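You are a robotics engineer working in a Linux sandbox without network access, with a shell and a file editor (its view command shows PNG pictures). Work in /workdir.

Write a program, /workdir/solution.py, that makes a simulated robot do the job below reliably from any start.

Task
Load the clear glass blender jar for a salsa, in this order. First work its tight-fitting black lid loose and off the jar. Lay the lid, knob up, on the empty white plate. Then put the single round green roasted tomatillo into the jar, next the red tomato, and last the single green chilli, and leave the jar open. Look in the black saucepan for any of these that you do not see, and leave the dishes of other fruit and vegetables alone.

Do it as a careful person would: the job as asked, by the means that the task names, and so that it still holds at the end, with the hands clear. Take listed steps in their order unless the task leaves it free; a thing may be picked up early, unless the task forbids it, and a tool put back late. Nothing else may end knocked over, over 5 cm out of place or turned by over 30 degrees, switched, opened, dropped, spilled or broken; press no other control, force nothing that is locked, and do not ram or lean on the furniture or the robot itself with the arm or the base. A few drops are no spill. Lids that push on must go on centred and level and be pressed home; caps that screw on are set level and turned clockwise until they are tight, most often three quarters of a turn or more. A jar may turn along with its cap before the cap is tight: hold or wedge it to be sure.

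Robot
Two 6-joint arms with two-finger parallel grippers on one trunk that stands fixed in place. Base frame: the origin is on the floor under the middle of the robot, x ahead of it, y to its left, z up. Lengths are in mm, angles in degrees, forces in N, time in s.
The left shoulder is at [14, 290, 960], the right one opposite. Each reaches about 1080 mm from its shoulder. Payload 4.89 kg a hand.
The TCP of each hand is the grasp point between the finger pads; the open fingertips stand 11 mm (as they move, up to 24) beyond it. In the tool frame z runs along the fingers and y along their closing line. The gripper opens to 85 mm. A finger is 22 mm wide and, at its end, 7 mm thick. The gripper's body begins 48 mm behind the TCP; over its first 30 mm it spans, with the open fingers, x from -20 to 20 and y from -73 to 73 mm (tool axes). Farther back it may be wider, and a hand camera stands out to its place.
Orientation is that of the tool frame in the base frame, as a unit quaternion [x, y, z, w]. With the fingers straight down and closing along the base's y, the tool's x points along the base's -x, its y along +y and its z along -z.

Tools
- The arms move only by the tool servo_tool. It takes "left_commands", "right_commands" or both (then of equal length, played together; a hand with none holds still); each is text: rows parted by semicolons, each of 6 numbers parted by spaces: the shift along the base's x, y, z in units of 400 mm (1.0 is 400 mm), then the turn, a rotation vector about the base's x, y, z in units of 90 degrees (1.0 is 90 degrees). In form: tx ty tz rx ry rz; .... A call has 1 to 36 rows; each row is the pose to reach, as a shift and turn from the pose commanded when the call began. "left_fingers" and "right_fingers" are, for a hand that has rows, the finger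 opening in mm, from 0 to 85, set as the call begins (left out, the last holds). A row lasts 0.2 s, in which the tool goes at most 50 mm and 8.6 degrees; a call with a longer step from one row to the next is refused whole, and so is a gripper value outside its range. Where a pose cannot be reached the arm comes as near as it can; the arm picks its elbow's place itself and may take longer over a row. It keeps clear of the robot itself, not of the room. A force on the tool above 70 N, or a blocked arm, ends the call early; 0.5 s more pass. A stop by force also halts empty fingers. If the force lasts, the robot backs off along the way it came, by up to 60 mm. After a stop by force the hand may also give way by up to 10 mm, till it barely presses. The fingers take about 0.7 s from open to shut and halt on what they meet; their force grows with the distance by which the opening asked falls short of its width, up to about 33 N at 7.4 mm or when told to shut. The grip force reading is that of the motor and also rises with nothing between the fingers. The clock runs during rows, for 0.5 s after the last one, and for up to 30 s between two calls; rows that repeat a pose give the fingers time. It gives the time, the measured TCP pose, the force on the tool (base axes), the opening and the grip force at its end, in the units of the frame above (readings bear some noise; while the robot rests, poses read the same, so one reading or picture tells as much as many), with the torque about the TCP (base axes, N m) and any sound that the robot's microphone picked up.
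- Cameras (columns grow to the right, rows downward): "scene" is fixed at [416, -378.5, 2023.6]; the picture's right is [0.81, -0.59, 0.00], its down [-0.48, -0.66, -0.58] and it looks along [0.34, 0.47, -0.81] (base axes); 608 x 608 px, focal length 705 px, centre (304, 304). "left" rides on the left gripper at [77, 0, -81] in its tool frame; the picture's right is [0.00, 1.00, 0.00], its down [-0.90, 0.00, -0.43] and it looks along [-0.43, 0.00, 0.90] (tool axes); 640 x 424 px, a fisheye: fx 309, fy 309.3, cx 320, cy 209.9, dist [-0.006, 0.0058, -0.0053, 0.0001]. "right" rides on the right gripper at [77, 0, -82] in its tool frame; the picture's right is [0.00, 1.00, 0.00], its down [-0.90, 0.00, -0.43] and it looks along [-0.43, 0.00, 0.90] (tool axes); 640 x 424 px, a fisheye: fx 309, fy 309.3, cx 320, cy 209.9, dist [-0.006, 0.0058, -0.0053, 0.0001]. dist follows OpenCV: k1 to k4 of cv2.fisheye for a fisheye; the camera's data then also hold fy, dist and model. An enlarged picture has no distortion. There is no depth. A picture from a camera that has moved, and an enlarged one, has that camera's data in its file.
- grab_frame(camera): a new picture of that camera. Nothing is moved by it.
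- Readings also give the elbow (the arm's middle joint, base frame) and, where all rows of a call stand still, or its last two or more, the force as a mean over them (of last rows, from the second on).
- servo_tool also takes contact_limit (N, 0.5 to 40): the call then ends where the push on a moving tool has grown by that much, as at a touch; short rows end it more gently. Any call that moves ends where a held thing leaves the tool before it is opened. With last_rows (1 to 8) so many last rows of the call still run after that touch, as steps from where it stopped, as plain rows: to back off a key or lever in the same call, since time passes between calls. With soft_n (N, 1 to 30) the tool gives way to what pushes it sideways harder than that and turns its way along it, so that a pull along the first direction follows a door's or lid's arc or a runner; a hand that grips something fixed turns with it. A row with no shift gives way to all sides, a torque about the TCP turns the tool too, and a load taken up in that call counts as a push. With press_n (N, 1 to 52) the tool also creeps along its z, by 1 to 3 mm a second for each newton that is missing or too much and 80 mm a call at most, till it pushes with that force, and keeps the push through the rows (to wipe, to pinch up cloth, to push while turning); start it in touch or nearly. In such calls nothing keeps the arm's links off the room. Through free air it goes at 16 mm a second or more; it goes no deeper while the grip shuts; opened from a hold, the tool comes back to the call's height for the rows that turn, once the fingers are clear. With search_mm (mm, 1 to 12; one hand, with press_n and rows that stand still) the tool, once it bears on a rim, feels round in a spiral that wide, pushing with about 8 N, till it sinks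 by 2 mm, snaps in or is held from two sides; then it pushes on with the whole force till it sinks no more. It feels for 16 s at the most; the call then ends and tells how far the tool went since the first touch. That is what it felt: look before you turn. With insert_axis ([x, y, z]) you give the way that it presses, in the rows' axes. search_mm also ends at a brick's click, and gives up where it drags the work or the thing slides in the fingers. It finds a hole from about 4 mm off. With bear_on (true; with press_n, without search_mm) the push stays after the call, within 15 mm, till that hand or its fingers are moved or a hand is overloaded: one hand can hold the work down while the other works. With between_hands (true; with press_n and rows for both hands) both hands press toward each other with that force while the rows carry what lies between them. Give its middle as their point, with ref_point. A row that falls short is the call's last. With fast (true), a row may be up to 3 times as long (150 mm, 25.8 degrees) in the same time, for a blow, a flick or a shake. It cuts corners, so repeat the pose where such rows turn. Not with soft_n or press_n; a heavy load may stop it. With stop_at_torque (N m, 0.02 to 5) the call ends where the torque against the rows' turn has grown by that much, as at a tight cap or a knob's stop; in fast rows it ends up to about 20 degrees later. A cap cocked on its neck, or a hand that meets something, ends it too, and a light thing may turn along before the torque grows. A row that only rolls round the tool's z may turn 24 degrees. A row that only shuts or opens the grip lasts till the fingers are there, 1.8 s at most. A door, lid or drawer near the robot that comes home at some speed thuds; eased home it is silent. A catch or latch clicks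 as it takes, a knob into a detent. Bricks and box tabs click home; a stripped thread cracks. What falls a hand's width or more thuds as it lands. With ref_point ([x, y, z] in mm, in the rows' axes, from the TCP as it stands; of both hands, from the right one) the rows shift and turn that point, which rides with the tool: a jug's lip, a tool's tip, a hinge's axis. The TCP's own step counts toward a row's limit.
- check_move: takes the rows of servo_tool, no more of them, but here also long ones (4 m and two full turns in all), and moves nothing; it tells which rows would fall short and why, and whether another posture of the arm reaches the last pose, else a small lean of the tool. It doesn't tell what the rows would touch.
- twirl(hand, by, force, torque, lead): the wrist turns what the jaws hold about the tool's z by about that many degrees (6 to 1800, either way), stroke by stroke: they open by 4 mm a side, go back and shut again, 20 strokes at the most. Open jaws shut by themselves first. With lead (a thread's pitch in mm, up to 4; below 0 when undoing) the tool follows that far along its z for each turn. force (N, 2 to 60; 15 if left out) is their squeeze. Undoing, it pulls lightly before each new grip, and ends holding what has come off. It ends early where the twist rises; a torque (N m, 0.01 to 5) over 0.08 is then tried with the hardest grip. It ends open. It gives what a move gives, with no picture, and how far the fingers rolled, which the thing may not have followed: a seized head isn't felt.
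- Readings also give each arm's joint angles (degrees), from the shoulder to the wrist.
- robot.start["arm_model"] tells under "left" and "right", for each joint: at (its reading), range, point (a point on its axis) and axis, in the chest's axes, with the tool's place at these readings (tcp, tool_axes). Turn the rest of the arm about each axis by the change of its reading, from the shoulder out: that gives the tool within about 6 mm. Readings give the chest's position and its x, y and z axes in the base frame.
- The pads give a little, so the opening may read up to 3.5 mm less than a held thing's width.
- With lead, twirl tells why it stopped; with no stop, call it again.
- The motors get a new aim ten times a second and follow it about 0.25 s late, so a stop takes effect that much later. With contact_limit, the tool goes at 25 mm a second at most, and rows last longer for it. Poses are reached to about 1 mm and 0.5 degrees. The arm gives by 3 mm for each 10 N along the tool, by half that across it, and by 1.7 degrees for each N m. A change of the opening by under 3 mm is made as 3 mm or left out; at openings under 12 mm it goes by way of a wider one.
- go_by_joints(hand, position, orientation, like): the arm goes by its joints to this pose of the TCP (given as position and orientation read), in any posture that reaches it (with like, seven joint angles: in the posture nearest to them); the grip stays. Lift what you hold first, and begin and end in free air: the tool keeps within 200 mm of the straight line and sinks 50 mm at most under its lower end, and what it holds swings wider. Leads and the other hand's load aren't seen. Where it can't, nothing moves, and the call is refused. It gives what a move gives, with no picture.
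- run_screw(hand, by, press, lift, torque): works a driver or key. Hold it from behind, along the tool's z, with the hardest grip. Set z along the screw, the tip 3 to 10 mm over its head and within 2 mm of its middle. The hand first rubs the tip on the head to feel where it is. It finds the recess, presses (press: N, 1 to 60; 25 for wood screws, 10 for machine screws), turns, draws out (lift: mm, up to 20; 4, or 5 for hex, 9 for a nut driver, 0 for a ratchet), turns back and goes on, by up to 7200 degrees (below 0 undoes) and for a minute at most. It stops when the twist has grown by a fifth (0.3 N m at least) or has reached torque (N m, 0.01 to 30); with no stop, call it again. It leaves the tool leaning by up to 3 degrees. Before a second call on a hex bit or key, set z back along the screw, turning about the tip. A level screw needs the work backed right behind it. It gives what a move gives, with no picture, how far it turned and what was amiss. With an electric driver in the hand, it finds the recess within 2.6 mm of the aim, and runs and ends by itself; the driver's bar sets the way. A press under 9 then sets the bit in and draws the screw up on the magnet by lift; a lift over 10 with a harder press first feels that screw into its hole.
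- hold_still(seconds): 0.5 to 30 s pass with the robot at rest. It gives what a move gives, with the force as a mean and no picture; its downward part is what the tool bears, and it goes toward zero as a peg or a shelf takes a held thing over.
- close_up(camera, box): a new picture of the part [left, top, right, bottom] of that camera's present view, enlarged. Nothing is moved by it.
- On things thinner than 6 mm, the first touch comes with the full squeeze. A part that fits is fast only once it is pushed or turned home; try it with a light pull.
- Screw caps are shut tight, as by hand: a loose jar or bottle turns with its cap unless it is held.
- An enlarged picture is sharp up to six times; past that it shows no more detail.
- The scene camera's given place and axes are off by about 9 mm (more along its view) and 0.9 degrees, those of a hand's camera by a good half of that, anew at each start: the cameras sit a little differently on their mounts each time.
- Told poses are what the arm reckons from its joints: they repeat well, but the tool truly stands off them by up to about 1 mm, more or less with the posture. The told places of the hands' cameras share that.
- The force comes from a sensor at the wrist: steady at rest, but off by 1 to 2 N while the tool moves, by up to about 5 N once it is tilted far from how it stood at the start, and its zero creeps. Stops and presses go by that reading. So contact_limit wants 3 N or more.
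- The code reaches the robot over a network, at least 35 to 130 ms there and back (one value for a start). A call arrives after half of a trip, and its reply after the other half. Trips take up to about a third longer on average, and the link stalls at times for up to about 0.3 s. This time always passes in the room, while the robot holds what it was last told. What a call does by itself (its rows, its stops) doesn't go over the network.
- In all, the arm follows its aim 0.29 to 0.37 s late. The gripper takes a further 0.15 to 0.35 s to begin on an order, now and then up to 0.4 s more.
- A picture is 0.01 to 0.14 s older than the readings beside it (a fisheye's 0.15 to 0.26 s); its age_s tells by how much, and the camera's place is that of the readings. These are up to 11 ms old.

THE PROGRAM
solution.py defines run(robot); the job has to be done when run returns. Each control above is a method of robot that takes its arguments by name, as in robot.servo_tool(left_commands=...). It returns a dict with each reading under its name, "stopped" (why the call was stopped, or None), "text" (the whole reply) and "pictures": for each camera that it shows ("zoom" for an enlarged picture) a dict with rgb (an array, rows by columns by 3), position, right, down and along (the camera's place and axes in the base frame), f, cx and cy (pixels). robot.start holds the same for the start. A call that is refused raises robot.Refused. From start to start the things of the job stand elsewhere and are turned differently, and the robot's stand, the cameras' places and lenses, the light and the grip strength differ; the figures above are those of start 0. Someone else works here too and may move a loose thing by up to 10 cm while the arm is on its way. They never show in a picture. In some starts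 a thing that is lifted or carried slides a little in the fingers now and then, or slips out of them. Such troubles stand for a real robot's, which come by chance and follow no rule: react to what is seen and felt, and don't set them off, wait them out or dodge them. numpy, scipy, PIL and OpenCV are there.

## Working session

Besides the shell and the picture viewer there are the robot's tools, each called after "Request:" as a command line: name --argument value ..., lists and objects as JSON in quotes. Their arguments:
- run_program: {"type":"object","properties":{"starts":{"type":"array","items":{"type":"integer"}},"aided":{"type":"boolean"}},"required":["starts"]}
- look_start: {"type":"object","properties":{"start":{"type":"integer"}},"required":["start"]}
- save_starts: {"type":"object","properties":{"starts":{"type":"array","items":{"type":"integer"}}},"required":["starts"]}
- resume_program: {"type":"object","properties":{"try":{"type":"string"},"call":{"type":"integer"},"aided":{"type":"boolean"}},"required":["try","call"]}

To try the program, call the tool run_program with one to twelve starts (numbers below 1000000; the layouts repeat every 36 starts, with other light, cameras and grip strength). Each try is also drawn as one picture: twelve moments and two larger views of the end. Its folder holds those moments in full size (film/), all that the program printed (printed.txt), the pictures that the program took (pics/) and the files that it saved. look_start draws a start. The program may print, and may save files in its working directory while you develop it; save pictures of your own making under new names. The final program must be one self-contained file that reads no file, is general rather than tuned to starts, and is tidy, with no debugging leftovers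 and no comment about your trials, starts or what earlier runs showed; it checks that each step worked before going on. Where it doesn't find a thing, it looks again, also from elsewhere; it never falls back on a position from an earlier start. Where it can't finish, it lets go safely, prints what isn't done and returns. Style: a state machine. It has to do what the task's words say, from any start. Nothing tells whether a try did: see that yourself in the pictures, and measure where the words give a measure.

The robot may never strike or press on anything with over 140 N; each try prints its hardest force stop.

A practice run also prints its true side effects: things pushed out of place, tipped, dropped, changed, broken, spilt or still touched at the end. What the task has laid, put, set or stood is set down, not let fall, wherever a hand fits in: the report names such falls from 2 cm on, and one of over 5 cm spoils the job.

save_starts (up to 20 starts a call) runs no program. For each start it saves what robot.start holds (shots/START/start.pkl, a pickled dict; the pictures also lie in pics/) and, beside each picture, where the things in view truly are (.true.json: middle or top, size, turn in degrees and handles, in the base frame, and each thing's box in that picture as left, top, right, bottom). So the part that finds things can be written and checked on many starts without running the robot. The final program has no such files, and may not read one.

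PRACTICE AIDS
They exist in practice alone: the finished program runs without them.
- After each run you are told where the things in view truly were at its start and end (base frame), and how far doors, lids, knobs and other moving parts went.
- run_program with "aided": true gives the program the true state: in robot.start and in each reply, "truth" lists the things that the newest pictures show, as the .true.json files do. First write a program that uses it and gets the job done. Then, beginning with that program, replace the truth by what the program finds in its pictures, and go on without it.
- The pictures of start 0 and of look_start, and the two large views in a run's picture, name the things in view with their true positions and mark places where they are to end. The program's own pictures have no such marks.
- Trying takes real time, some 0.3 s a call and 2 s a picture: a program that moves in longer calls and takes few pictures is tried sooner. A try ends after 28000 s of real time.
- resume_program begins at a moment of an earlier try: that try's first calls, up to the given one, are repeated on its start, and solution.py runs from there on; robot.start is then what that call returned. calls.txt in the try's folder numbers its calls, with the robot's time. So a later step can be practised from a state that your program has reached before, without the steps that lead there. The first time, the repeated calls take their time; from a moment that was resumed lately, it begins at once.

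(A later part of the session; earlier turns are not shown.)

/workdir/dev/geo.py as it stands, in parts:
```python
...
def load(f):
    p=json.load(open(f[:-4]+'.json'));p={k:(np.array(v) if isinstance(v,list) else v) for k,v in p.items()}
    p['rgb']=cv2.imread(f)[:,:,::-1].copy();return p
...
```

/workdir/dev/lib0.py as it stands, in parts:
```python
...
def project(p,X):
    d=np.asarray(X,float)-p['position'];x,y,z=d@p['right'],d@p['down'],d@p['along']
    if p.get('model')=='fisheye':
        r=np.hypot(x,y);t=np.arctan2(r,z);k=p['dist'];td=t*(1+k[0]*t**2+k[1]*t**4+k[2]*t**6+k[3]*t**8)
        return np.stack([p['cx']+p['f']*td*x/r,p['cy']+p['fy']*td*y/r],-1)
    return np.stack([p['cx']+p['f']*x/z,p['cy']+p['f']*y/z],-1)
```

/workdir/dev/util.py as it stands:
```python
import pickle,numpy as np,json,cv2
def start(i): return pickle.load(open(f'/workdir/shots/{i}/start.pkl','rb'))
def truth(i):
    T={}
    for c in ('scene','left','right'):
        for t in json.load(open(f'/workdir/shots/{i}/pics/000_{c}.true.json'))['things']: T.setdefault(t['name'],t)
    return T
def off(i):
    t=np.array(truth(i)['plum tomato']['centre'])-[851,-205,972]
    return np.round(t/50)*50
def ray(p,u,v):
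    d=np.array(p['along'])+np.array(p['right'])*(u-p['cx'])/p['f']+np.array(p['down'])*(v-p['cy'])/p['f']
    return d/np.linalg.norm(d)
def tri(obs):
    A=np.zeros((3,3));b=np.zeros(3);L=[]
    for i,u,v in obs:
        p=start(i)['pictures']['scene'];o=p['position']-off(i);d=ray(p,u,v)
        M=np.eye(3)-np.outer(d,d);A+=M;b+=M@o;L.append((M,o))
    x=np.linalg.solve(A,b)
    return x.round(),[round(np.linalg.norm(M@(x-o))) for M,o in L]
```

View /workdir/view/a.png

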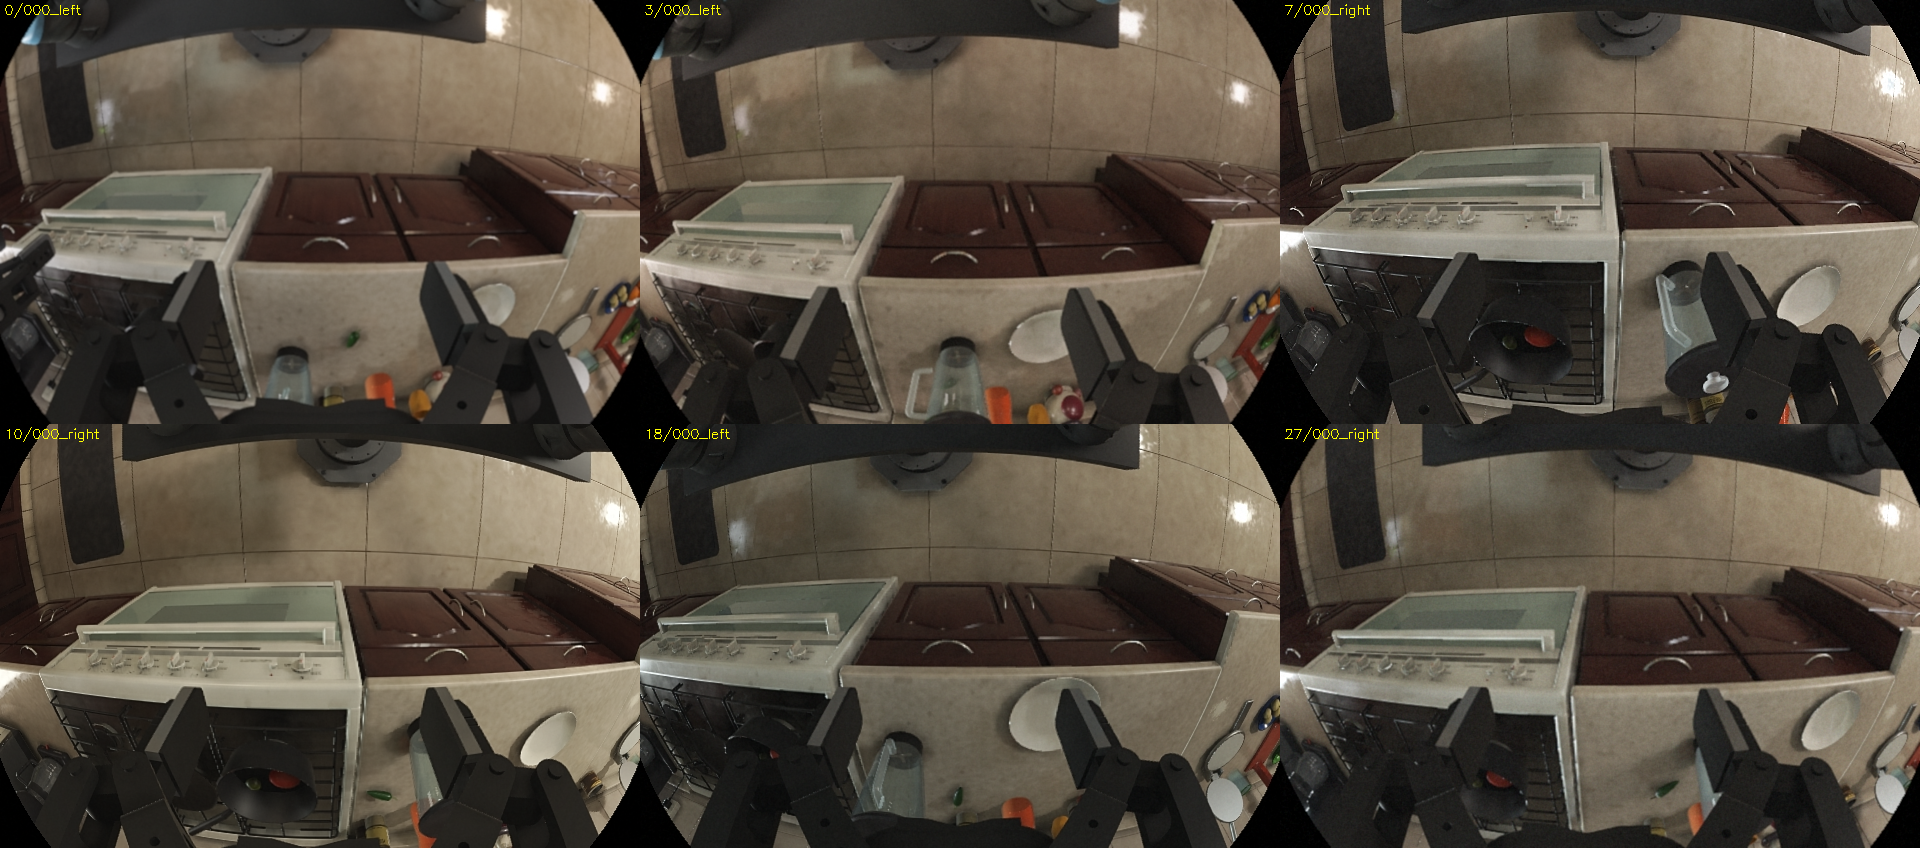

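```bash
cd /workdir && python - <<'E'
import sys; sys.path.insert(0,'dev')
from util import *
import pprint
s=start(0); print(s.keys()); pprint.pprint(s['arm_model'],width=200)
for i in range(36):
    s=start(i); print(i,s['chest position'],s['left_position'],s['right_position'],s['left_joint angles'],s['right_joint angles'][-1]) if i%4==0 else None
print({k:(v if k!='rgb' else v.shape) for k,v in s['pictures']['left'].items()})
E
cat runs/014_start7/calls.txt | head -20; ls -la --time-style=full-iso runs/009*/ | head -60
```

```text
dict_keys(['stopped', 'text', 'clock', 'left_position', 'left_orientation', 'left_wrist_force', 'left_wrist_torque', 'left_opening', 'left_grip_force', 'left_joint angles', 'left_elbow', 'right_position', 'right_orientation', 'right_wrist_force', 'right_wrist_torque', 'right_opening', 'right_grip_force', 'right_joint angles', 'right_elbow', 'chest position', 'chest axes', 'pictures', 'arm_model'])
{'left': {'at': [19.62, -7.18, 0.0, 58.07, 50.87, 90.14, 20.17],
          'axis': [[0.0, 0.0, -1.0], [0.3357, 0.942, 0.0], [0.0, 0.0, 0.0], [0.3357, 0.942, 0.0], [-0.3357, -0.942, 0.0], [0.942, -0.3357, -0.0003], [-0.0005, -0.0024, 1.0]],
          'point': [[60.0, 420.0, 0.0], [13.7, 290.0, 0.0], [13.7, 290.0, 0.0], [7.6, 431.2, 421.7], [294.1, 329.1, 668.9], [251.5, 209.5, 668.9], [345.7, 176.2, 568.9]],
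          'range': [[-170.0, 170.0], [-95.0, 112.0], [0.0, 0.0], [2.0, 164.0], [-66.0, 273.0], [-170.0, 170.0], [-175.0, 175.0]],
          'slides': [False, False, False, False, False, False, False],
          'tcp': [345.8, 176.5, 426.9],
          'tool_axes': [[-1.0, -0.0096, -0.0006], [-0.0096, 1.0, 0.0024], [0.0005, 0.0024, -1.0]]},
 'right': {'at': [28.4, -2.03, 0.0, 64.12, 62.1, 89.97, 28.41],
           'axis': [[0.0, 0.0, 1.0], [-0.4756, 0.8797, 0.0], [0.0, 0.0, 0.0], [-0.4756, 0.8797, 0.0], [0.4756, -0.8797, 0.0], [-0.8797, -0.4756, -0.0003], [0.0001, 0.0005, -1.0]],
           'point': [[60.0, -420.0, 0.0], [-5.6, -298.6, 0.0], [-5.6, -298.6, 0.0], [43.4, -421.0, 424.7], [348.1, -256.3, 608.3], [287.7, -144.5, 608.3], [375.7, -96.9, 508.3]],
           'range': [[-170.0, 170.0], [-95.0, 112.0], [0.0, 0.0], [2.0, 164.0], [-66.0, 273.0], [-170.0, 170.0], [-175.0, 175.0]],
           'slides': [False, False, False, False, False, False, False],
           'tcp': [375.7, -96.9, 366.2],
           'tool_axes': [[-1.0, 0.0002, -0.0001], [0.0002, 1.0, 0.0005], [0.0001, 0.0005, -1.0]]}}
0 [0.0, -0.1, 960.1] [345.8, 176.6, 1386.9] [375.8, -96.9, 1326.3] [19.6, -7.2, 0.0, 58.1, 50.9, 90.1, 20.2] 28.4
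4 [-0.1, -0.0, 960.1] [314.3, 227.5, 1383.8] [387.4, -19.6, 1326.6] [12.2, -14.9, 0.0, 64.3, 49.6, 90.0, 12.3] 35.7
8 [-0.0, -0.0, 959.9] [384.9, 277.3, 1326.1] [370.4, -118.1, 1326.4] [1.5, -15.1, 0.0, 74.8, 59.7, 90.0, 1.4] 26.3
12 [-0.0, -0.2, 960.0] [337.3, 193.1, 1326.0] [374.2, -104.3, 1325.9] [17.4, -14.4, 0.0, 74.3, 59.7, 90.1, 17.6] 27.6
16 [-0.2, -0.2, 960.1] [364.0, 135.1, 1384.8] [362.5, -138.9, 1325.5] [24.4, -1.9, 0.0, 53.8, 51.9, 90.0, 24.4] 24.0
20 [0.1, -0.2, 960.0] [364.7, 133.6, 1326.4] [369.3, -117.0, 1326.4] [24.6, -6.6, 0.0, 68.3, 61.7, 90.0, 24.6] 26.3
24 [-0.0, -0.1, 960.0] [335.1, 195.9, 1325.7] [356.5, -153.8, 1325.5] [16.9, -15.0, 0.0, 74.8, 59.7, 89.9, 16.9] 22.4
28 [0.1, -0.2, 960.1] [371.9, 112.4, 1373.6] [361.4, -140.6, 1354.0] [26.8, -0.1, 0.0, 54.1, 54.1, 90.0, 26.8] 23.7
32 [-0.1, -0.1, 960.0] [349.7, 168.6, 1326.1] [380.1, -71.7, 1326.2] [20.5, -11.2, 0.0, 72.0, 60.8, 90.0, 20.5] 31.0
{'position': array([ 269. ,  177.7, 1407.3]), 'right': array([0.0017, 1.    , 0.    ]), 'down': array([ 0.9034, -0.0015,  0.4288]), 'along': array([ 4.288e-01, -7.000e-04, -9.034e-01]), 'f': 309.0, 'cx': 320.0, 'cy': 209.9, 'fy': 309.3, 'dist': array([-0.006 ,  0.0058, -0.0053,  0.0001]), 'model': 'fisheye', 'age_s': 0.169, 'rgb': (424, 640, 3)}
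1 2.5 s servo_tool
2 4.4 s servo_tool
3 6.7 s servo_tool
4 9.6 s servo_tool
5 11.5 s servo_tool
6 13.6 s servo_tool
7 15.6 s servo_tool
8 16.5 s servo_tool
9 18.6 s servo_tool
10 19.9 s servo_tool
11 22.5 s servo_tool
12 24.1 s servo_tool
13 26.4 s servo_tool
14 28.1 s servo_tool
15 29.5 s servo_tool
16 31.8 s servo_tool
17 33.9 s servo_tool
18 35.6 s servo_tool
19 37.6 s servo_tool
20 39.1 s servo_tool
runs/009_start41/:
total 1016
drwxr-xr-x  4 agent agent    4096 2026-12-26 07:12:39.812823490 +0000 .
drwxr-xr-x 17 agent agent    4096 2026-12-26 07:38:37.116897939 +0000 ..
-rw-r--r--  1 agent agent     429 1970-01-01 00:00:00.000000000 +0000 calls.txt
drwxr-xr-x  2 agent agent    4096 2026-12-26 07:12:39.804823490 +0000 film
-rw-r--r--  1 agent agent 1007047 1970-01-01 00:00:00.000000000 +0000 film.png
drwxr-xr-x  2 agent agent    4096 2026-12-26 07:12:03.954171379 +0000 pics
-rw-r--r--  1 agent agent     280 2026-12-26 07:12:03.964821777 +0000 printed.txt
-rw-r--r--  1 agent agent    4739 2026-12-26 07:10:35.494476984 +0000 solution.py

runs/009_start5/:
total 1000
drwxr-xr-x  4 agent agent   4096 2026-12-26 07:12:38.956823450 +0000 .
drwxr-xr-x 17 agent agent   4096 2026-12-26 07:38:37.116897939 +0000 ..
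-rw-r--r--  1 agent agent    408 1970-01-01 00:00:00.000000000 +0000 calls.txt
drwxr-xr-x  2 agent agent   4096 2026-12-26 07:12:38.948823449 +0000 film
-rw-r--r--  1 agent agent 990372 1970-01-01 00:00:00.000000000 +0000 film.png
drwxr-xr-x  2 agent agent   4096 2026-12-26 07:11:54.545667900 +0000 pics
-rw-r--r--  1 agent agent    270 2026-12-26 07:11:54.556821327 +0000 printed.txt
-rw-r--r--  1 agent agent   4739 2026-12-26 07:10:33.898445826 +0000 solution.py

runs/009_start7/:
total 1008
drwxr-xr-x  4 agent agent   4096 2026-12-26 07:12:45.736823774 +0000 .
drwxr-xr-x 17 agent agent   4096 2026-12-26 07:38:37.116897939 +0000 ..
-rw-r--r--  1 agent agent    450 1970-01-01 00:00:00.000000000 +0000 calls.txt
drwxr-xr-x  2 agent agent   4096 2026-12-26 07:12:45.728823773 +0000 film
-rw-r--r--  1 agent agent 998423 1970-01-01 00:00:00.000000000 +0000 film.png
drwxr-xr-x  2 agent agent   4096 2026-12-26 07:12:01.633799952 +0000 pics
-rw-r--r--  1 agent agent    303 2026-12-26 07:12:01.644821666 +0000 printed.txt
-rw-r--r--  1 agent agent   4739 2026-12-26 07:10:35.788381572 +0000 solution.py

runs/009_start9/:
total 960
drwxr-xr-x  4 agent agent   4096 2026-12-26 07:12:41.604823576 +0000 .
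drwxr-xr-x 17 agent agent   4096 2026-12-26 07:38:37.116897939 +0000 ..
-rw-r--r--  1 agent agent    429 1970-01-01 00:00:00.000000000 +0000 calls.txt
drwxr-xr-x  2 agent agent   4096 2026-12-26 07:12:41.596823576 +0000 film
-rw-r--r--  1 agent agent 947898 1970-01-01 00:00:00.000000000 +0000 film.png
drwxr-xr-x  2 agent agent   4096 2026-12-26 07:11:56.272453423 +0000 pics
-rw-r--r--  1 agent agent    289 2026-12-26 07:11:56.284821410 +0000 printed.txt
-rw-r--r--  1 agent agent   4739 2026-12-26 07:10:35.611282178 +0000 solution.py
```

```bash
mkdir -p /workdir/src && cd /workdir && cat > src/a_head.py <<'E'
"""Load the blender jar for a salsa.

The lid is pulled off by its knob while the other hand holds the jar's handle, and is laid on the plate.
Then the tomatillo, the tomato and the chilli go into the jar, in that order.

Lengths are in mm, angles in degrees and forces in N, all in the robot's base frame.
"""
import heapq
from dataclasses import dataclass, field

import cv2
import numpy as np
from scipy import ndimage
from scipy.optimize import least_squares
from scipy.spatial.transform import Rotation

# ---------------------------------------------------------------- the kitchen and its things

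COUNTER_Z = 900.0
GRATE_Z = 946.0
CUPBOARD_X, CUPBOARD_Z = 900.0, 1500.0

COLLAR_R, COLLAR_Z = 49.0, 925.0
RIM_R, RIM_Z = 73.0, 1135.0
JAR_WALL = 6.0
HANDLE_R, HANDLE_LOW_Z, HANDLE_TOP_Z, HANDLE_HALF = 107.0, 981.0, 1111.0, 10.0
LID_R, LID_Z = 76.0, 1149.0
KNOB_R, KNOB_Z = 20.5, 1168.0
LID_HEIGHT = 41.0  # from the lid's underside to the middle of its knob
PLATE_R, PLATE_Z, PLATE_WELL_Z = 102.0, 922.0, 906.0
PAN_R, PAN_Z, PAN_FLOOR_R, PAN_FLOOR_Z = 107.0, 1035.0, 97.0, 947.0


@dataclass(frozen=True)
class Kind:
    """What an ingredient is like."""
    name: str
    length: float
    width: float
    height: float

    @property
    def is_long(self):
        return self.length > 1.2 * self.width


TOMATILLO = Kind("tomatillo", 37.0, 36.0, 34.0)
TOMATO = Kind("tomato", 72.0, 47.0, 50.0)
CHILLI = Kind("chilli", 70.0, 26.0, 24.0)
RECIPE = (TOMATILLO, TOMATO, CHILLI)

# ---------------------------------------------------------------- geometry

UP = np.array([0.0, 0.0, 1.0])


def norm(v):
    return np.linalg.norm(v, axis=-1)


def dot(a, b):
    return (a * b).sum(-1)


def unit(v):
    return v / np.maximum(norm(v), 1e-9)[..., None]


def wrap(angle):
    return (angle + 180.0) % 360.0 - 180.0


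def heading(yaw):
    """The level unit vector(s) at this angle from the base's x."""
    yaw = np.radians(yaw)
    return np.stack([np.cos(yaw), np.sin(yaw), np.zeros_like(yaw)], -1)


def bearing(v):
    return np.degrees(np.arctan2(v[..., 1], v[..., 0]))


def at_height(point, z):
    return np.array([point[0], point[1], z], float)


def yawed(angle):
    """Rotation matrices about the vertical."""
    x = heading(np.asarray(angle, float))
    return np.stack([x, np.cross(UP, x), np.broadcast_to(UP, x.shape)], -1)


def grid(*axes):
    """Every combination of the given values, as one flat array for each."""
    return [a.ravel() for a in np.meshgrid(*(np.asarray(a, float) for a in axes), indexing="ij")]


def tool_frames(yaw, pitch, roll):
    """Tool frames whose fingers head to yaw and dip by pitch; at roll 0 the camera is on the lower side."""
    yaw, pitch, roll = np.broadcast_arrays(*(np.asarray(a, float) for a in (yaw, pitch, roll)))
    pitch, roll = np.radians(pitch)[..., None], np.radians(roll)[..., None]
    z = heading(yaw) * np.cos(pitch) - UP * np.sin(pitch)
    side = heading(yaw + 90.0)
    x = np.cross(side, z) * np.cos(roll) + side * np.sin(roll)
    return np.stack([x, np.cross(z, x), z], -1)


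def turn_between(a, b):
    """The angle between two (stacks of) frames."""
    return np.degrees(np.arccos(np.clip(((a * b).sum((-1, -2)) - 1.0) / 2.0, -1.0, 1.0)))


def segment_distance(points, a, b):
    a, b = np.asarray(a, float), np.asarray(b, float)
    share = np.clip(dot(points - a, b - a) / max(dot(b - a, b - a), 1e-9), 0.0, 1.0)
    return norm(points - a - share[..., None] * (b - a))


def post_distance(points, middle, radius, top):
    """Signed distance to an upright cylinder."""
    out = norm(points[..., :2] - middle[:2]) - radius
    over = points[..., 2] - top
    return np.hypot(np.maximum(out, 0.0), np.maximum(over, 0.0)) + np.minimum(np.maximum(out, over), 0.0)


def profile(points, middle):
    """Radius and height of points about an upright axis."""
    return np.stack([norm(points[..., :2] - middle[:2]), points[..., 2]], -1)


E
cat > src/b_arm.py <<'E'
# ---------------------------------------------------------------- the arms

HANDS = ("left", "right")
SIDE = {"left": 1.0, "right": -1.0}
OTHER = {"left": "right", "right": "left"}
UPPER_ARM, FOREARM, WRIST_SIDE, WRIST_RISE, WRIST_TO_TCP = 425.0, 392.0, 134.0, 100.0, 242.0
JOINT_LOW = np.array([-160.0, -88.0, 17.0, -58.0, 14.0, -172.0])
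JOINT_HIGH = np.array([160.0, 105.0, 155.0, 265.0, 166.0, 172.0])
OPEN = 85.0


def arm_base(hand):
    return np.array([60.0, 420.0 * SIDE[hand], 960.0])


def joints_for(hand, position, frame):
    """The six joint angles that give these tool poses; NaN where the arm is too short."""
    side, x, z = SIDE[hand], frame[..., 0], frame[..., 2]
    wrist = position - WRIST_TO_TCP * z - arm_base(hand)
    with np.errstate(invalid="ignore"):
        swing = bearing(wrist) + side * np.degrees(np.arcsin(WRIST_SIDE / norm(wrist[..., :2])))
        out, across = heading(swing), heading(swing + 90.0)
        rise = unit(np.cross(z, across))
        far, high = dot(wrist - WRIST_RISE * rise, out), (wrist - WRIST_RISE * rise)[..., 2]
        bend = np.arccos((far ** 2 + high ** 2 - UPPER_ARM ** 2 - FOREARM ** 2) / (2 * UPPER_ARM * FOREARM))
    lean = np.arctan2(far, high) - np.arctan2(FOREARM * np.sin(bend), UPPER_ARM + FOREARM * np.cos(bend))
    nod = lean + bend + np.arctan2(rise[..., 2], dot(rise, out))
    tilt = np.arccos(np.clip(-side * dot(z, across), -1.0, 1.0))
    roll = side * np.arctan2(dot(np.cross(rise, x), z), -dot(rise, x))
    return np.degrees(np.stack([-side * np.radians(swing), lean, bend, nod, tilt, roll], -1))


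def within_range(joints):
    return ((joints >= JOINT_LOW) & (joints <= JOINT_HIGH)).all(-1)


def arm_shape(hand, joints):
    """Tool position, tool frame and the arm's links (start, end, radius, sphere count) at these joint angles."""
    side, base = SIDE[hand], arm_base(hand)
    out, across = heading(-side * joints[..., 0]), heading(90.0 - side * joints[..., 0])
    lean, bend, nod, tilt, roll = (np.radians(joints[..., i:i + 1]) for i in range(1, 6))
    elbow = base + UPPER_ARM * (np.sin(lean) * out + np.cos(lean) * UP)
    joint = elbow + FOREARM * (np.sin(lean + bend) * out + np.cos(lean + bend) * UP)
    rise = np.cos(nod - lean - bend) * out + np.sin(nod - lean - bend) * UP
    inward = -side * across
    wrist = joint + WRIST_SIDE * inward + WRIST_RISE * rise
    z = np.cos(tilt) * inward + np.sin(tilt) * np.cross(across, rise)
    x = -np.cos(roll) * rise + side * np.sin(roll) * np.cross(z, rise)
    links = ((base + WRIST_SIDE * inward, elbow + WRIST_SIDE * inward, 62.0, 5),
             (elbow, joint, 44.0, 9),
             (joint - 15.0 * inward, joint + WRIST_SIDE * inward, 43.0, 5),
             (wrist - 112.0 * rise, wrist + 12.0 * rise, 43.0, 4),
             (wrist - 22.0 * z, wrist + 112.0 * z, 42.0, 5))
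    return wrist + WRIST_TO_TCP * z, np.stack([x, np.cross(z, x), z], -1), links


def fingertip(opening):
    """How far the fingertips stand beyond the TCP."""
    return np.sqrt(57.5 ** 2 - (opening / 2 - 5.5) ** 2) - 33.0


def pad_corners(opening):
    return np.stack(grid([-11, 11], [-opening / 2 - 7, opening / 2 + 7], [fingertip(opening)]), -1)


def hand_spheres(opening):
    """Spheres (x, y, z, radius) in the tool frame that cover the gripper and its camera."""
    half, tip = opening / 2, fingertip(opening)
    knuckle = np.array([half + 23.0, tip - 51.0])
    crank = np.array([61.0 + 0.05 * opening, -93.0 + 0.2 * (OPEN - opening)])
    pivot = np.array([13.0, -80.0])
    finger = [(7.5, half + 3.5, tip - back, 3.8) for back in (3.5, 14.0, 25.0)]
    finger += [(5.0, half + 9.0, tip - 35.0, 9.0), (6.0, *knuckle, 8.5), (6.0, *crank, 9.0),
               (6.0, *(knuckle + crank) / 2, 8.5), (12.0, half + 5.0, tip - 47.0, 8.5),
               (12.0, *(pivot + (half + 5.0, tip - 47.0)) / 2, 8.5)]
    spheres = [(sx * x, sy * y, z, r) for x, y, z, r in finger for sx in (-1, 1) for sy in (-1, 1)]
    spheres += [(0, y, -85, 26) for y in (-20, 20)] + [(0, 0, -112, 39), (54, 0, -116, 15)]
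    spheres += [(x, y, z, 12) for x, z in ((78, -95), (90, -99), (86, -110)) for y in (-7, 7)]
    return np.array(spheres, float)


def body_spheres(hand, joints, opening, load=None):
    """Middles and radii of the spheres that cover an arm, its hand and the load (spheres in the tool frame)."""
    position, frame, links = arm_shape(hand, joints)
    tool = hand_spheres(opening) if load is None else np.vstack([hand_spheres(opening), load])
    middles = [a[..., None, :] + np.linspace(0, 1, n)[:, None] * (b - a)[..., None, :] for a, b, _, n in links]
    middles.append(position[..., None, :] + tool[:, :3] @ np.swapaxes(frame, -1, -2))
    return np.concatenate(middles, -2), np.concatenate([np.full(n, r) for _, _, r, n in links] + [tool[:, 3]])


E
cat > src/c_world.py <<'E'
# ---------------------------------------------------------------- what is known about the room

@dataclass
class Item:
    """An ingredient where it lies."""
    kind: Kind
    middle: np.ndarray
    yaw: float = 0.0

    def distance(self, points):
        half = heading(self.yaw) * (self.kind.length - self.kind.width) / 2
        return segment_distance(points, self.middle - half, self.middle + half) - self.kind.width / 2


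@dataclass
class World:
    jar: np.ndarray = None      # a point of the jar's axis
    handle: float = None        # the bearing of its handle
    knob: np.ndarray = None     # the middle of the lid's knob, None while the lid is held
    plate: np.ndarray = None
    pan: np.ndarray = None
    stove_edge: float = None    # the stove lies at smaller y
    items: dict = field(default_factory=dict)
    clutter: list = field(default_factory=list)  # upright cylinders: (middle, radius, top)

    @property
    def lid_is_on(self):
        return self.knob is not None and self.knob[2] > RIM_Z

    def ground(self, point):
        """The height of what a thing at this place lies on."""
        if self.pan is not None and norm(point[:2] - self.pan[:2]) < PAN_R:
            return PAN_FLOOR_Z
        if self.plate is not None and norm(point[:2] - self.plate[:2]) < PLATE_R:
            return PLATE_WELL_Z + 4.0
        return GRATE_Z if point[1] < self.stove_edge else COUNTER_Z

    def distances(self, points):
        """Functions, by the obstacle's name, that give the distance from these points to it."""
        x, y, z = points[..., 0], points[..., 1], points[..., 2]
        parts = {
            "ground": lambda: np.minimum(z - COUNTER_Z, np.hypot(np.maximum(y - self.stove_edge, 0.0),
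                                                                 np.maximum(z - GRATE_Z, 0.0))
                                         + np.minimum(z - GRATE_Z, 0.0) * (y < self.stove_edge)),
            "cupboard": lambda: np.maximum(CUPBOARD_X - x, CUPBOARD_Z - z)}
        if self.jar is not None:
            parts["jar"] = lambda: self.jar_distance(points)
            parts["handle"] = lambda: self.handle_distance(points)
        if self.knob is not None:
            parts["lid"] = lambda: np.maximum(post_distance(points, self.knob, LID_R, self.knob[2] - KNOB_Z + LID_Z),
                                              self.knob[2] - LID_HEIGHT - z)
            parts["knob"] = lambda: np.maximum(post_distance(points, self.knob, KNOB_R, self.knob[2] + 5.0),
                                               self.knob[2] - LID_HEIGHT - z)
        if self.plate is not None:
            parts["plate"] = lambda: post_distance(points, self.plate, PLATE_R + 3.0, PLATE_Z)
        if self.pan is not None:
            parts["pan"] = lambda: segment_distance(profile(points, self.pan), (PAN_FLOOR_R, PAN_FLOOR_Z),
                                                    (PAN_R - 2.0, PAN_Z - 2.0)) - 2.5
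        if self.clutter:
            parts["clutter"] = lambda: np.min([post_distance(points, *post) for post in self.clutter], 0)
        for kind, item in self.items.items():
            parts[kind.name] = lambda item=item: item.distance(points)
        return parts

    def jar_distance(self, points):
        half = JAR_WALL / 2
        return segment_distance(profile(points, self.jar), (COLLAR_R + 1.0 - half, COUNTER_Z),
                                (RIM_R - half, RIM_Z - half)) - half

    def handle_distance(self, points):
        """While the handle's bearing is unknown, it counts as standing all round the jar."""
        flat, aside = profile(points, self.jar), 0.0
        if self.handle is not None:
            offset = points - self.jar
            flat = np.stack([offset @ heading(self.handle), points[..., 2]], -1)
            aside = offset @ heading(self.handle + 90.0)
        corners = ((RIM_R, HANDLE_TOP_Z), (HANDLE_R + 2.0, HANDLE_TOP_Z),
                   (HANDLE_R - 2.0, HANDLE_LOW_Z), (COLLAR_R + 10.0, HANDLE_LOW_Z))
        gaps = [segment_distance(flat, a, b) for a, b in zip(corners, corners[1:])]
        return np.hypot(np.min(gaps, 0), aside) - HANDLE_HALF


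ARM_GAP = 12.0      # extra room between the two arms
GROUND_EASE = 8.0   # the worktop's height is known better than the places of things


@dataclass
class Space:
    """The room that one arm has, with its fingers at one opening and, perhaps, a load."""
    world: World
    hand: str
    opening: float
    other: tuple = None         # the other arm's spheres
    load: np.ndarray = None
    ignore: tuple = ()          # names of the obstacles that may be touched

    def clearance(self, joints):
        """The least gap to any obstacle, for each row of joint angles; very low where they are out of range."""
        result = np.full(len(joints), -1e3)
        usable = np.flatnonzero(within_range(joints))
        for first in range(0, len(usable), 400):
            rows = usable[first:first + 400]
            middles, radii = body_spheres(self.hand, joints[rows], self.opening, self.load)
            gaps = [distance() + (GROUND_EASE if name == "ground" else 0.0)
                    for name, distance in self.world.distances(middles).items() if name not in self.ignore]
            if self.other is not None:
                others, sizes = self.other
                squares = dot(middles, middles)[..., None] - 2.0 * middles @ others.T + dot(others, others)
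                gaps.append((np.sqrt(np.maximum(squares, 0.0)) - sizes).min(-1) - ARM_GAP)
            result[rows] = (np.min(gaps, 0) - radii).min(-1)
        return result

    def along(self, positions, frames, shifts):
        """For each pose, the least clearance while the tool is moved by each of the shifts in turn."""
        least, before = np.full(len(positions), np.inf), None
        for shift in shifts:
            joints = joints_for(self.hand, positions + shift, frames)
            if before is not None:
                least[~(np.abs(joints - before).max(-1) < 60.0)] = -1e3
            alive = least > -5.0
            least[alive] = np.minimum(least[alive], self.clearance(joints[alive]))
            before = joints
        return least


E
cat > dev/bott.py <<'E'
import sys; sys.path.insert(0,'dev')
from util import *
# rough places of the orange bottle and the herb jar from the scene picture
out={}
for i in range(36):
    p=start(i)['pictures']['scene']; im=p['rgb'].astype(float)+4
    r,g,b=im[...,0],im[...,1],im[...,2]
    m=((r>1.9*g)&(g>1.25*b)&(r>70)).astype(np.uint8)
    best=None
    from lib0 import project
    X,Y=np.meshgrid(np.arange(950,1300,4.),np.arange(-100,600,4.)); sc=0
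    for z in np.linspace(920,1170,12):
        for dx,dy in ((0,0),(20,0),(-20,0),(0,20),(0,-20)):
            uv=project(p,np.stack([X+dx,Y+dy,X*0+z],-1)).round().astype(int)
            ok=(uv>=0).all(-1)&(uv<608).all(-1); uv=uv.clip(0,607)
            sc=sc+m[uv[...,1],uv[...,0]]*ok
    w=sc>=sc.max()-1; o=(X[w].mean(),Y[w].mean())
    m=((r>2.6*g)&(g<1.25*b)&(r>60)).astype(np.uint8); sc=0
    for z in np.linspace(1065,1090,3):
        for dx,dy in ((0,0),(12,0),(-12,0),(0,12),(0,-12)):
            uv=project(p,np.stack([X+dx,Y+dy,X*0+z],-1)).round().astype(int)
            ok=(uv>=0).all(-1)&(uv<608).all(-1); uv=uv.clip(0,607)
            sc=sc+m[uv[...,1],uv[...,0]]*ok*(Y<o[1])
    w=sc>=sc.max()-1; h=(X[w].mean(),Y[w].mean())
    out[i]=(o,h); print(i,np.round(o),np.round(h),sc.max(), np.round(np.array(o)-off(i)[:2]),np.round(np.array(h)-off(i)[:2]))
pickle.dump(out,open('dev/bott.pkl','wb'))
E
python dev/bott.py
```

```text
0 [1156.  406.] [1208.  235.] 15 [1106.  406.] [1158.  235.]
1 [1081.  214.] [1135.   59.] 15 [1081.  214.] [1135.   59.]
2 [1108.  142.] [1160.   -5.] 15 [1108.  192.] [1160.   45.]
3 [1196.  418.] [1226.  228.] 15 [1146.  418.] [1176.  228.]
4 [1128.  445.] [1184.  296.] 15 [1128.  445.] [1184.  296.]
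5 [1153.  193.] [1218.   38.] 15 [1153.  193.] [1218.   38.]
6 [1249.  427.] [1238.  221.] 12 [1199.  427.] [1188.  221.]
7 [1045.  336.] [1102.  185.] 15 [1095.  386.] [1152.  235.]
8 [1134.  399.] [1197.  245.] 15 [1134.  399.] [1197.  245.]
9 [1119.  393.] [1169.  255.] 15 [1119.  393.] [1169.  255.]
10 [1098.  209.] [1151.   66.] 15 [1098.  209.] [1151.   66.]
11 [1100.  337.] [1169.  171.] 15 [1100.  337.] [1169.  171.]
12 [1190.  319.] [1223.  153.] 13 [1140.  369.] [1173.  203.]
13 [1074.  356.] [1130.  187.] 14 [1074.  356.] [1130.  187.]
14 [1095.  339.] [1152.  191.] 15 [1095.  339.] [1152.  191.]
15 [1108.  301.] [1168.  134.] 15 [1108.  351.] [1168.  184.]
16 [1097.  324.] [1158.  174.] 15 [1097.  374.] [1158.  224.]
17 [1093.  360.] [1157.  210.] 15 [1093.  360.] [1157.  210.]
18 [1066.  328.] [1120.  181.] 15 [1116.  378.] [1170.  231.]
19 [1049.  271.] [1096.  143.] 12 [1099.  321.] [1146.  193.]
20 [1091.  279.] [1145.  123.] 15 [1091.  329.] [1145.  173.]
21 [1151.  275.] [1201.  125.] 15 [1101.  275.] [1151.  125.]
22 [1116.  364.] [1170.  208.] 13 [1116.  364.] [1170.  208.]
23 [1106.  244.] [1149.   82.] 15 [1106.  294.] [1149.  132.]
24 [1091.  242.] [1149.   89.] 15 [1091.  242.] [1149.   89.]
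25 [nan nan] [nan nan] 0 [nan nan] [nan nan]
26 [1145.  414.] [1195.  271.] 15 [1095.  414.] [1145.  271.]
27 [1115.  150.] [1165.   -8.] 15 [1115.  350.] [1165.  192.]
28 [nan nan] [nan nan] 0 [nan nan] [nan nan]
29 [1126.  161.] [1183.   26.] 15 [1126.  261.] [1183.  126.]
30 [1122.  252.] [1169.  100.] 15 [1072.  252.] [1119.  100.]
31 [1133.  282.] [1199.  127.] 15 [1133.  282.] [1199.  127.]
32 [1125.  370.] [1200.  218.] 15 [1125.  420.] [1200.  268.]
33 [1209.  456.] [1265.  314.] 15 [1159.  456.] [1215.  314.]
34 [1163.  345.] [1231.  191.] 15 [1113.  345.] [1181.  191.]
35 [1202.  528.] [1225.  240.] 14 [1152.  528.] [1175.  240.]/workdir/dev/bott.py:17: RuntimeWarning: overflow encountered in scalar subtract
  w=sc>=sc.max()-1; o=(X[w].mean(),Y[w].mean())
/workdir/dev/bott.py:17: RuntimeWarning: Mean of empty slice.
  w=sc>=sc.max()-1; o=(X[w].mean(),Y[w].mean())
numpy/_core/_methods.py:144: RuntimeWarning: invalid value encountered in scalar divide
  ret = ret.dtype.type(ret / rcount)
/workdir/dev/bott.py:24: RuntimeWarning: overflow encountered in scalar subtract
  w=sc>=sc.max()-1; h=(X[w].mean(),Y[w].mean())
/workdir/dev/bott.py:24: RuntimeWarning: Mean of empty slice.
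  w=sc>=sc.max()-1; h=(X[w].mean(),Y[w].mean())
```

```bash
cd /workdir && cat > src/d_plan.py <<'E'
# ---------------------------------------------------------------- choosing poses and ways

@dataclass
class Reach:
    """A tool pose, and the way (a shift) from it to the pose from which it is approached."""
    hand: str
    position: np.ndarray
    frame: np.ndarray
    way_out: np.ndarray
    score: float
    clearance: float

    @property
    def before(self):
        return self.position + self.way_out


def reach_ease(joints):
    """Up to 0 for postures that are well within the arm's ranges, lower near their ends."""
    slack = np.minimum(joints - JOINT_LOW, JOINT_HIGH - joints)
    return np.nan_to_num((np.minimum(slack - (10, 10, 14, 10, 12, 10), 0.0) * (1, 1, 0.6, 1, 0.5, 0.4)).sum(-1),
                         nan=-1e3)


def best_reach(space, positions, frames, ways_out, merit, least, plenty, now=None):
    """Of many poses, the one with the best sum of merit, clearance (from least to plenty) and ease, or None."""
    joints = joints_for(space.hand, positions, frames)
    merit = merit + reach_ease(joints)
    if now is not None:
        merit = merit - 0.025 * np.nan_to_num(np.abs(joints - now)).max(-1)
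    order = np.flatnonzero(within_range(joints))
    order = order[np.argsort(-merit[order])]
    ways_out = np.broadcast_to(ways_out, positions.shape)
    best = None
    for first in range(0, len(order), 250):
        rows = order[first:first + 250]
        if best is not None and merit[rows[0]] + plenty <= best.score:
            break
        room = space.along(positions[rows], frames[rows], [ways_out[rows] * s for s in (0, 0.2, 0.45, 0.7, 1)])
        score = np.where(room >= least, merit[rows] + np.minimum(room, plenty), -np.inf)
        top = np.argmax(score)
        if np.isfinite(score[top]) and (best is None or score[top] > best.score):
            row = rows[top]
            best = Reach(space.hand, positions[row], frames[row], ways_out[row], score[top], room[top])
    return best


def frames_toward(hand, point, pitches, rolls, spread=80, step=10):
    """Tool frames that head roughly from the arm toward a point, with their pitch."""
    ahead = bearing(point - arm_base(hand))
    yaw, pitch, roll = grid(ahead + np.arange(-spread, spread + 1, step), pitches, rolls)
    return tool_frames(yaw, pitch, roll), pitch


def pinch_positions(middle, frames, width, floor, gap):
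    """TCP positions that put a thing's middle between the pads, raised till the fingertips clear its floor."""
    positions = middle - frames[..., 2] * (fingertip(width) - 14.0)
    lowest = positions[:, 2] + (frames[:, 2, :] @ pad_corners(width).T).min(-1)
    return positions + np.maximum(floor + gap - lowest, 0.0)[:, None] * UP


def spread_for(kind):
    """The opening with which an ingredient is approached."""
    return kind.width + 22.0


def plan_pick(space, item, now=None):
    """The best way to pinch an ingredient across its waist."""
    frames, pitch = frames_toward(space.hand, item.middle, np.arange(25, 101, 5), np.arange(-180, 180, 7.5))
    closing = frames[..., 1]
    slope = np.degrees(np.arcsin(np.abs(closing[:, 2])))
    askew = np.degrees(np.arcsin(np.abs(unit(closing * (1, 1, 0)) @ heading(item.yaw)))) * item.kind.is_long
    keep = (slope < 22.0) & (askew < 32.0)
    frames, pitch, slope, askew = frames[keep], pitch[keep], slope[keep], askew[keep]
    floor = item.middle[2] - item.kind.height / 2
    positions = pinch_positions(item.middle, frames, item.kind.width, floor, 3.0)
    merit = -0.03 * slope ** 2 - 0.02 * askew ** 2 - 0.08 * np.abs(pitch - 85.0)
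    options = [best_reach(space, positions, frames, way_out, merit + bonus, 3.0, 14.0, now)
               for way_out, bonus in ((-80.0 * frames[..., 2], 0.0), (70.0 * UP, -2.0))]
    return max((o for o in options if o), key=lambda o: o.score, default=None)


def plan_drop(space, kind, held, now=None):
    """The best pose, as deep as the hand fits, from which an ingredient (at `held` in the tool frame) is let go."""
    jar = space.world.jar
    frames, _ = frames_toward(space.hand, jar, np.arange(15, 91, 7.5), np.arange(-180, 180, 15), 60, 15)
    frames = frames[np.abs(frames[:, 2, 1]) < 0.3]
    room = RIM_R - JAR_WALL - kind.length / 2 - 8.0
    index, height, short = grid(np.arange(len(frames)), RIM_Z + np.array([-70, -55, -40, -25, -10, 5, 20, 35]),
                                np.array([0.0, 0.5, 1.0]) * min(room, 30.0))
    frames = frames[index.astype(int)]
    toward_arm = unit((arm_base(space.hand) - jar) * (1, 1, 0))
    middles = at_height(jar, 0.0) + height[:, None] * UP + short[:, None] * toward_arm
    ways_out = np.maximum(RIM_Z + kind.height / 2 + 35.0 - height, 25.0)[:, None] * UP
    merit = -0.09 * (height - RIM_Z) - 0.15 * short
    return best_reach(space, middles - frames @ held, frames, ways_out, merit, 7.0, 14.0, now)


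def find_way(space, start, goal, margin, least_x=None):
    """Joint angles to pass, from start to goal, that keep the margin clear wherever the ends allow it; or None."""
    ends = np.array([start, goal])
    places, frames, _ = arm_shape(space.hand, ends)
    ends = np.clip(ends, JOINT_LOW, JOINT_HIGH)
    room = space.clearance(ends)

    def is_free(joints):
        positions = arm_shape(space.hand, joints)[0]
        eased = room - 1.5 + 0.12 * norm(positions[:, None] - places)
        free = space.clearance(joints) >= np.minimum(margin, eased.min(-1))
        return free if least_x is None else free & (positions[:, 0] >= least_x)

    def edge_is_free(a, b):
        count = int(np.abs(b - a) @ (1, 1, 0.7, 0.4, 0.35, 0.15) / 1.3) + 3
        joints = a + np.linspace(0, 1, count)[:, None] * (b - a)
        return is_free(joints[2::5]).all() and is_free(joints).all()

    if edge_is_free(*ends):
        return [start, goal]
    rise, back, aside = grid([0, 60, 130, 220, 320], [0, 80, 180, 300], [-100, 0, 100])
    nodes = []
    for share in (0.0, 0.5, 1.0):
        place, frame, _ = arm_shape(space.hand, ends[0] + share * (ends[1] - ends[0]))
        ahead = bearing(place - arm_base(space.hand))
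        shifts = rise[:, None] * UP - back[:, None] * heading(ahead) + aside[:, None] * heading(ahead + 90.0)
        nodes.append(joints_for(space.hand, place + shifts, frame))
    nodes = np.vstack(nodes)
    nodes = nodes[within_range(nodes)]
    nodes = np.vstack([ends, nodes[is_free(nodes)]])
    positions = arm_shape(space.hand, nodes)[0]
    cost = norm(positions[:, None] - positions) + 1.5 * np.abs(nodes[:, None] - nodes).max(-1) + 40.0
    queue, came_from, tested = [(cost[0, 1], 0.0, 0, 0)], {}, 0
    while queue and tested < 1500:
        _, so_far, node, parent = heapq.heappop(queue)
        if node in came_from:
            continue
        tested += 1
        if node != parent and not edge_is_free(nodes[parent], nodes[node]):
            continue
        came_from[node] = parent
        if node == 1:
            way = [1]
            while way[-1] != 0:
                way.append(came_from[way[-1]])
            return [start] + [nodes[i] for i in way[-2:0:-1]] + [goal]
        for other in range(len(nodes)):
            if other not in came_from:
                length = so_far + cost[node, other]
                heapq.heappush(queue, (length + 1.4 * cost[other, 1] * (other != 1), length, other, node))
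    return None


E
cat > dev/feas.py <<'E'
import sys,time; sys.path.insert(0,'dev')
import glob
exec(''.join(open(f).read() for f in sorted(glob.glob('src/[a-d]_*.py'))))
import util,pickle
bott=pickle.load(open('dev/bott.pkl','rb'))
NAMES={TOMATILLO:'roasted tomatillo',TOMATO:'plum tomato',CHILLI:'jalapeno chilli'}
def world(i):
    T=util.truth(i); o=util.off(i); w=World()
    w.jar=np.array(T['blender lid']['centre']); w.handle=bearing(np.array(T['blender jar']['handles'][0])-w.jar)
    w.knob=at_height(w.jar,KNOB_Z); w.plate=np.array(T['enamel plate']['centre']); w.pan=np.array([843,-247,947.])+o; w.stove_edge=-26+o[1]
    for k,n in NAMES.items(): w.items[k]=Item(k,np.array(T[n]['centre']),T[n]['yaw'])
    ob=np.array(bott[i][0])
    if np.isnan(ob[0]): ob=np.array([1100,400])+o[:2]
    w.clutter=[(ob,45,1190),(ob+[55,-150],32,1100),(ob+[110,-200],32,1200),(ob+[30,110],45,1000),(ob+[20,190],55,1180)]
    return w
def desc(r):
    if r is None: return '      none      '
    z=r.frame[:,2]; q=joints_for(r.hand,r.position,r.frame)
    return 'az%4d p%3d q4 %2d q7%4d cl%3d s%4d z%4d'%(bearing(z),np.degrees(np.arcsin(-z[2])),q[2],q[5],r.clearance,r.score,r.position[2])
if __name__=='__main__':
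  for i in range(36):
    w=world(i); w.knob=at_height(w.plate,950); w.handle=bearing(arm_base('right')-w.jar); t=time.time()
    print(i,'chilli',end=' ')
    for h in HANDS:
        print(h[0],desc(plan_pick(Space(w,h,spread_for(CHILLI),ignore=('chilli',)),w.items[CHILLI])),end=' | ')
    print('drop',desc(plan_drop(Space(w,'right',60,load=np.array([[0,0,8,25],[12,0,8,25],[-12,0,8,25.]])),TOMATO,np.array([0,0,8.]))),round(time.time()-t,1))
E
python dev/feas.py
```

```text
0 chilli l az   0 p 85 q4 33 q7  -6 cl  6 s   5 z 927 | r       none       | drop       none       0.4
1 chilli l az -75 p 29 q4 68 q7 122 cl  5 s  -1 z 923 | r       none       | drop       none       1.6
2 chilli l az -17 p 79 q4 31 q7 153 cl  6 s   5 z 927 | r       none       | drop       none       1.5
3 chilli l       none       | r       none       | drop       none       0.1
4 chilli l az  24 p 75 q4 30 q7  79 cl  6 s  -1 z 931 | r       none       | drop       none       0.3
5 chilli l az  18 p 85 q4 59 q7   5 cl  6 s   5 z 927 | r       none       | drop       none       1.3
6 chilli l az -46 p 79 q4 31 q7 -95 cl  6 s   3 z 929 | r       none       | drop       none       0.3
7 chilli l az  -2 p 79 q4 33 q7  -5 cl  6 s   5 z 927 | r       none       | drop       none       2.0
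8 chilli l az  59 p 85 q4 48 q7  36 cl  6 s   5 z 927 | r       none       | drop       none       1.1
9 chilli l az  73 p 85 q4 36 q7  87 cl  6 s   5 z 927 | r       none       | drop       none       1.0
10 chilli l az -62 p 35 q4 26 q7 -56 cl  6 s -24 z 928 | r       none       | drop       none       0.8
11 chilli l az -32 p 39 q4 47 q7   0 cl  3 s -30 z 931 | r       none       | drop       none       0.4
12 chilli l az  -6 p 85 q4 29 q7  88 cl  6 s   4 z 927 | r       none       | drop       none       0.6
13 chilli l az -38 p 85 q4 34 q7 105 cl  6 s   5 z 927 | r       none       | drop       none       1.0
14 chilli l az -45 p 79 q4 32 q7  87 cl  6 s   3 z 929 | r       none       | drop       none       1.4
15 chilli l az  63 p 85 q4 62 q7  69 cl  6 s   5 z 927 | r       none       | drop       none       2.4
16 chilli l az   7 p 79 q4 33 q7  11 cl  6 s   5 z 927 | r       none       | drop       none       0.9
17 chilli l az -22 p 35 q4 45 q7   2 cl  6 s  -8 z 928 | r       none       | drop       none       1.0
18 chilli l az  -5 p 65 q4 38 q7   2 cl  6 s   4 z 928 | r       none       | drop       none       1.4
19 chilli l az -21 p 79 q4 40 q7  -1 cl  6 s   5 z 927 | r       none       | drop       none       2.6
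20 chilli l az -40 p 55 q4 43 q7 141 cl  6 s   3 z 927 | r       none       | drop       none       1.2
21 chilli l az  56 p 45 q4 30 q7-124 cl  6 s  -8 z 930 | r       none       | drop       none       1.2
22 chilli l       none       | r       none       | drop       none       0.8
23 chilli l az -92 p 85 q4 75 q7 -84 cl  6 s   5 z 927 | r       none       | drop       none       2.0
24 chilli l az  16 p 85 q4 85 q7  19 cl  6 s   5 z 926 | r       none       | drop       none       1.7
25 chilli l az -59 p 85 q4 51 q7 119 cl  6 s   5 z 926 | r       none       | drop       none       3.0
26 chilli l az -56 p 35 q4 30 q7  91 cl  6 s  -9 z 928 | r       none       | drop       none       0.3
27 chilli l az -74 p 35 q4 35 q7 138 cl  6 s -17 z 928 | r       none       | drop       none       1.1
28 chilli l az -33 p 75 q4 35 q7 -37 cl  6 s   5 z 928 | r       none       | drop       none       1.4
29 chilli l az -44 p 45 q4 35 q7 -24 cl  6 s   2 z 926 | r       none       | drop       none       2.0
30 chilli l az -80 p 29 q4 30 q7 100 cl  6 s  -5 z 925 | r       none       | drop       none       1.2
31 chilli l az  19 p 85 q4 41 q7-150 cl  6 s   5 z 927 | r       none       | drop       none       1.0
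32 chilli l az   4 p 85 q4 33 q7 -13 cl  6 s   5 z 927 | r       none       | drop       none       1.4
33 chilli l az -17 p 70 q4 36 q7 161 cl  6 s   4 z 928 | r       none       | drop       none       0.9
34 chilli l az -30 p 39 q4 34 q7 -22 cl  6 s   2 z 925 | r       none       | drop       none       0.6
35 chilli l az -47 p 79 q4 31 q7 -95 cl  6 s   4 z 929 | r       none       | drop       none       0.5
```

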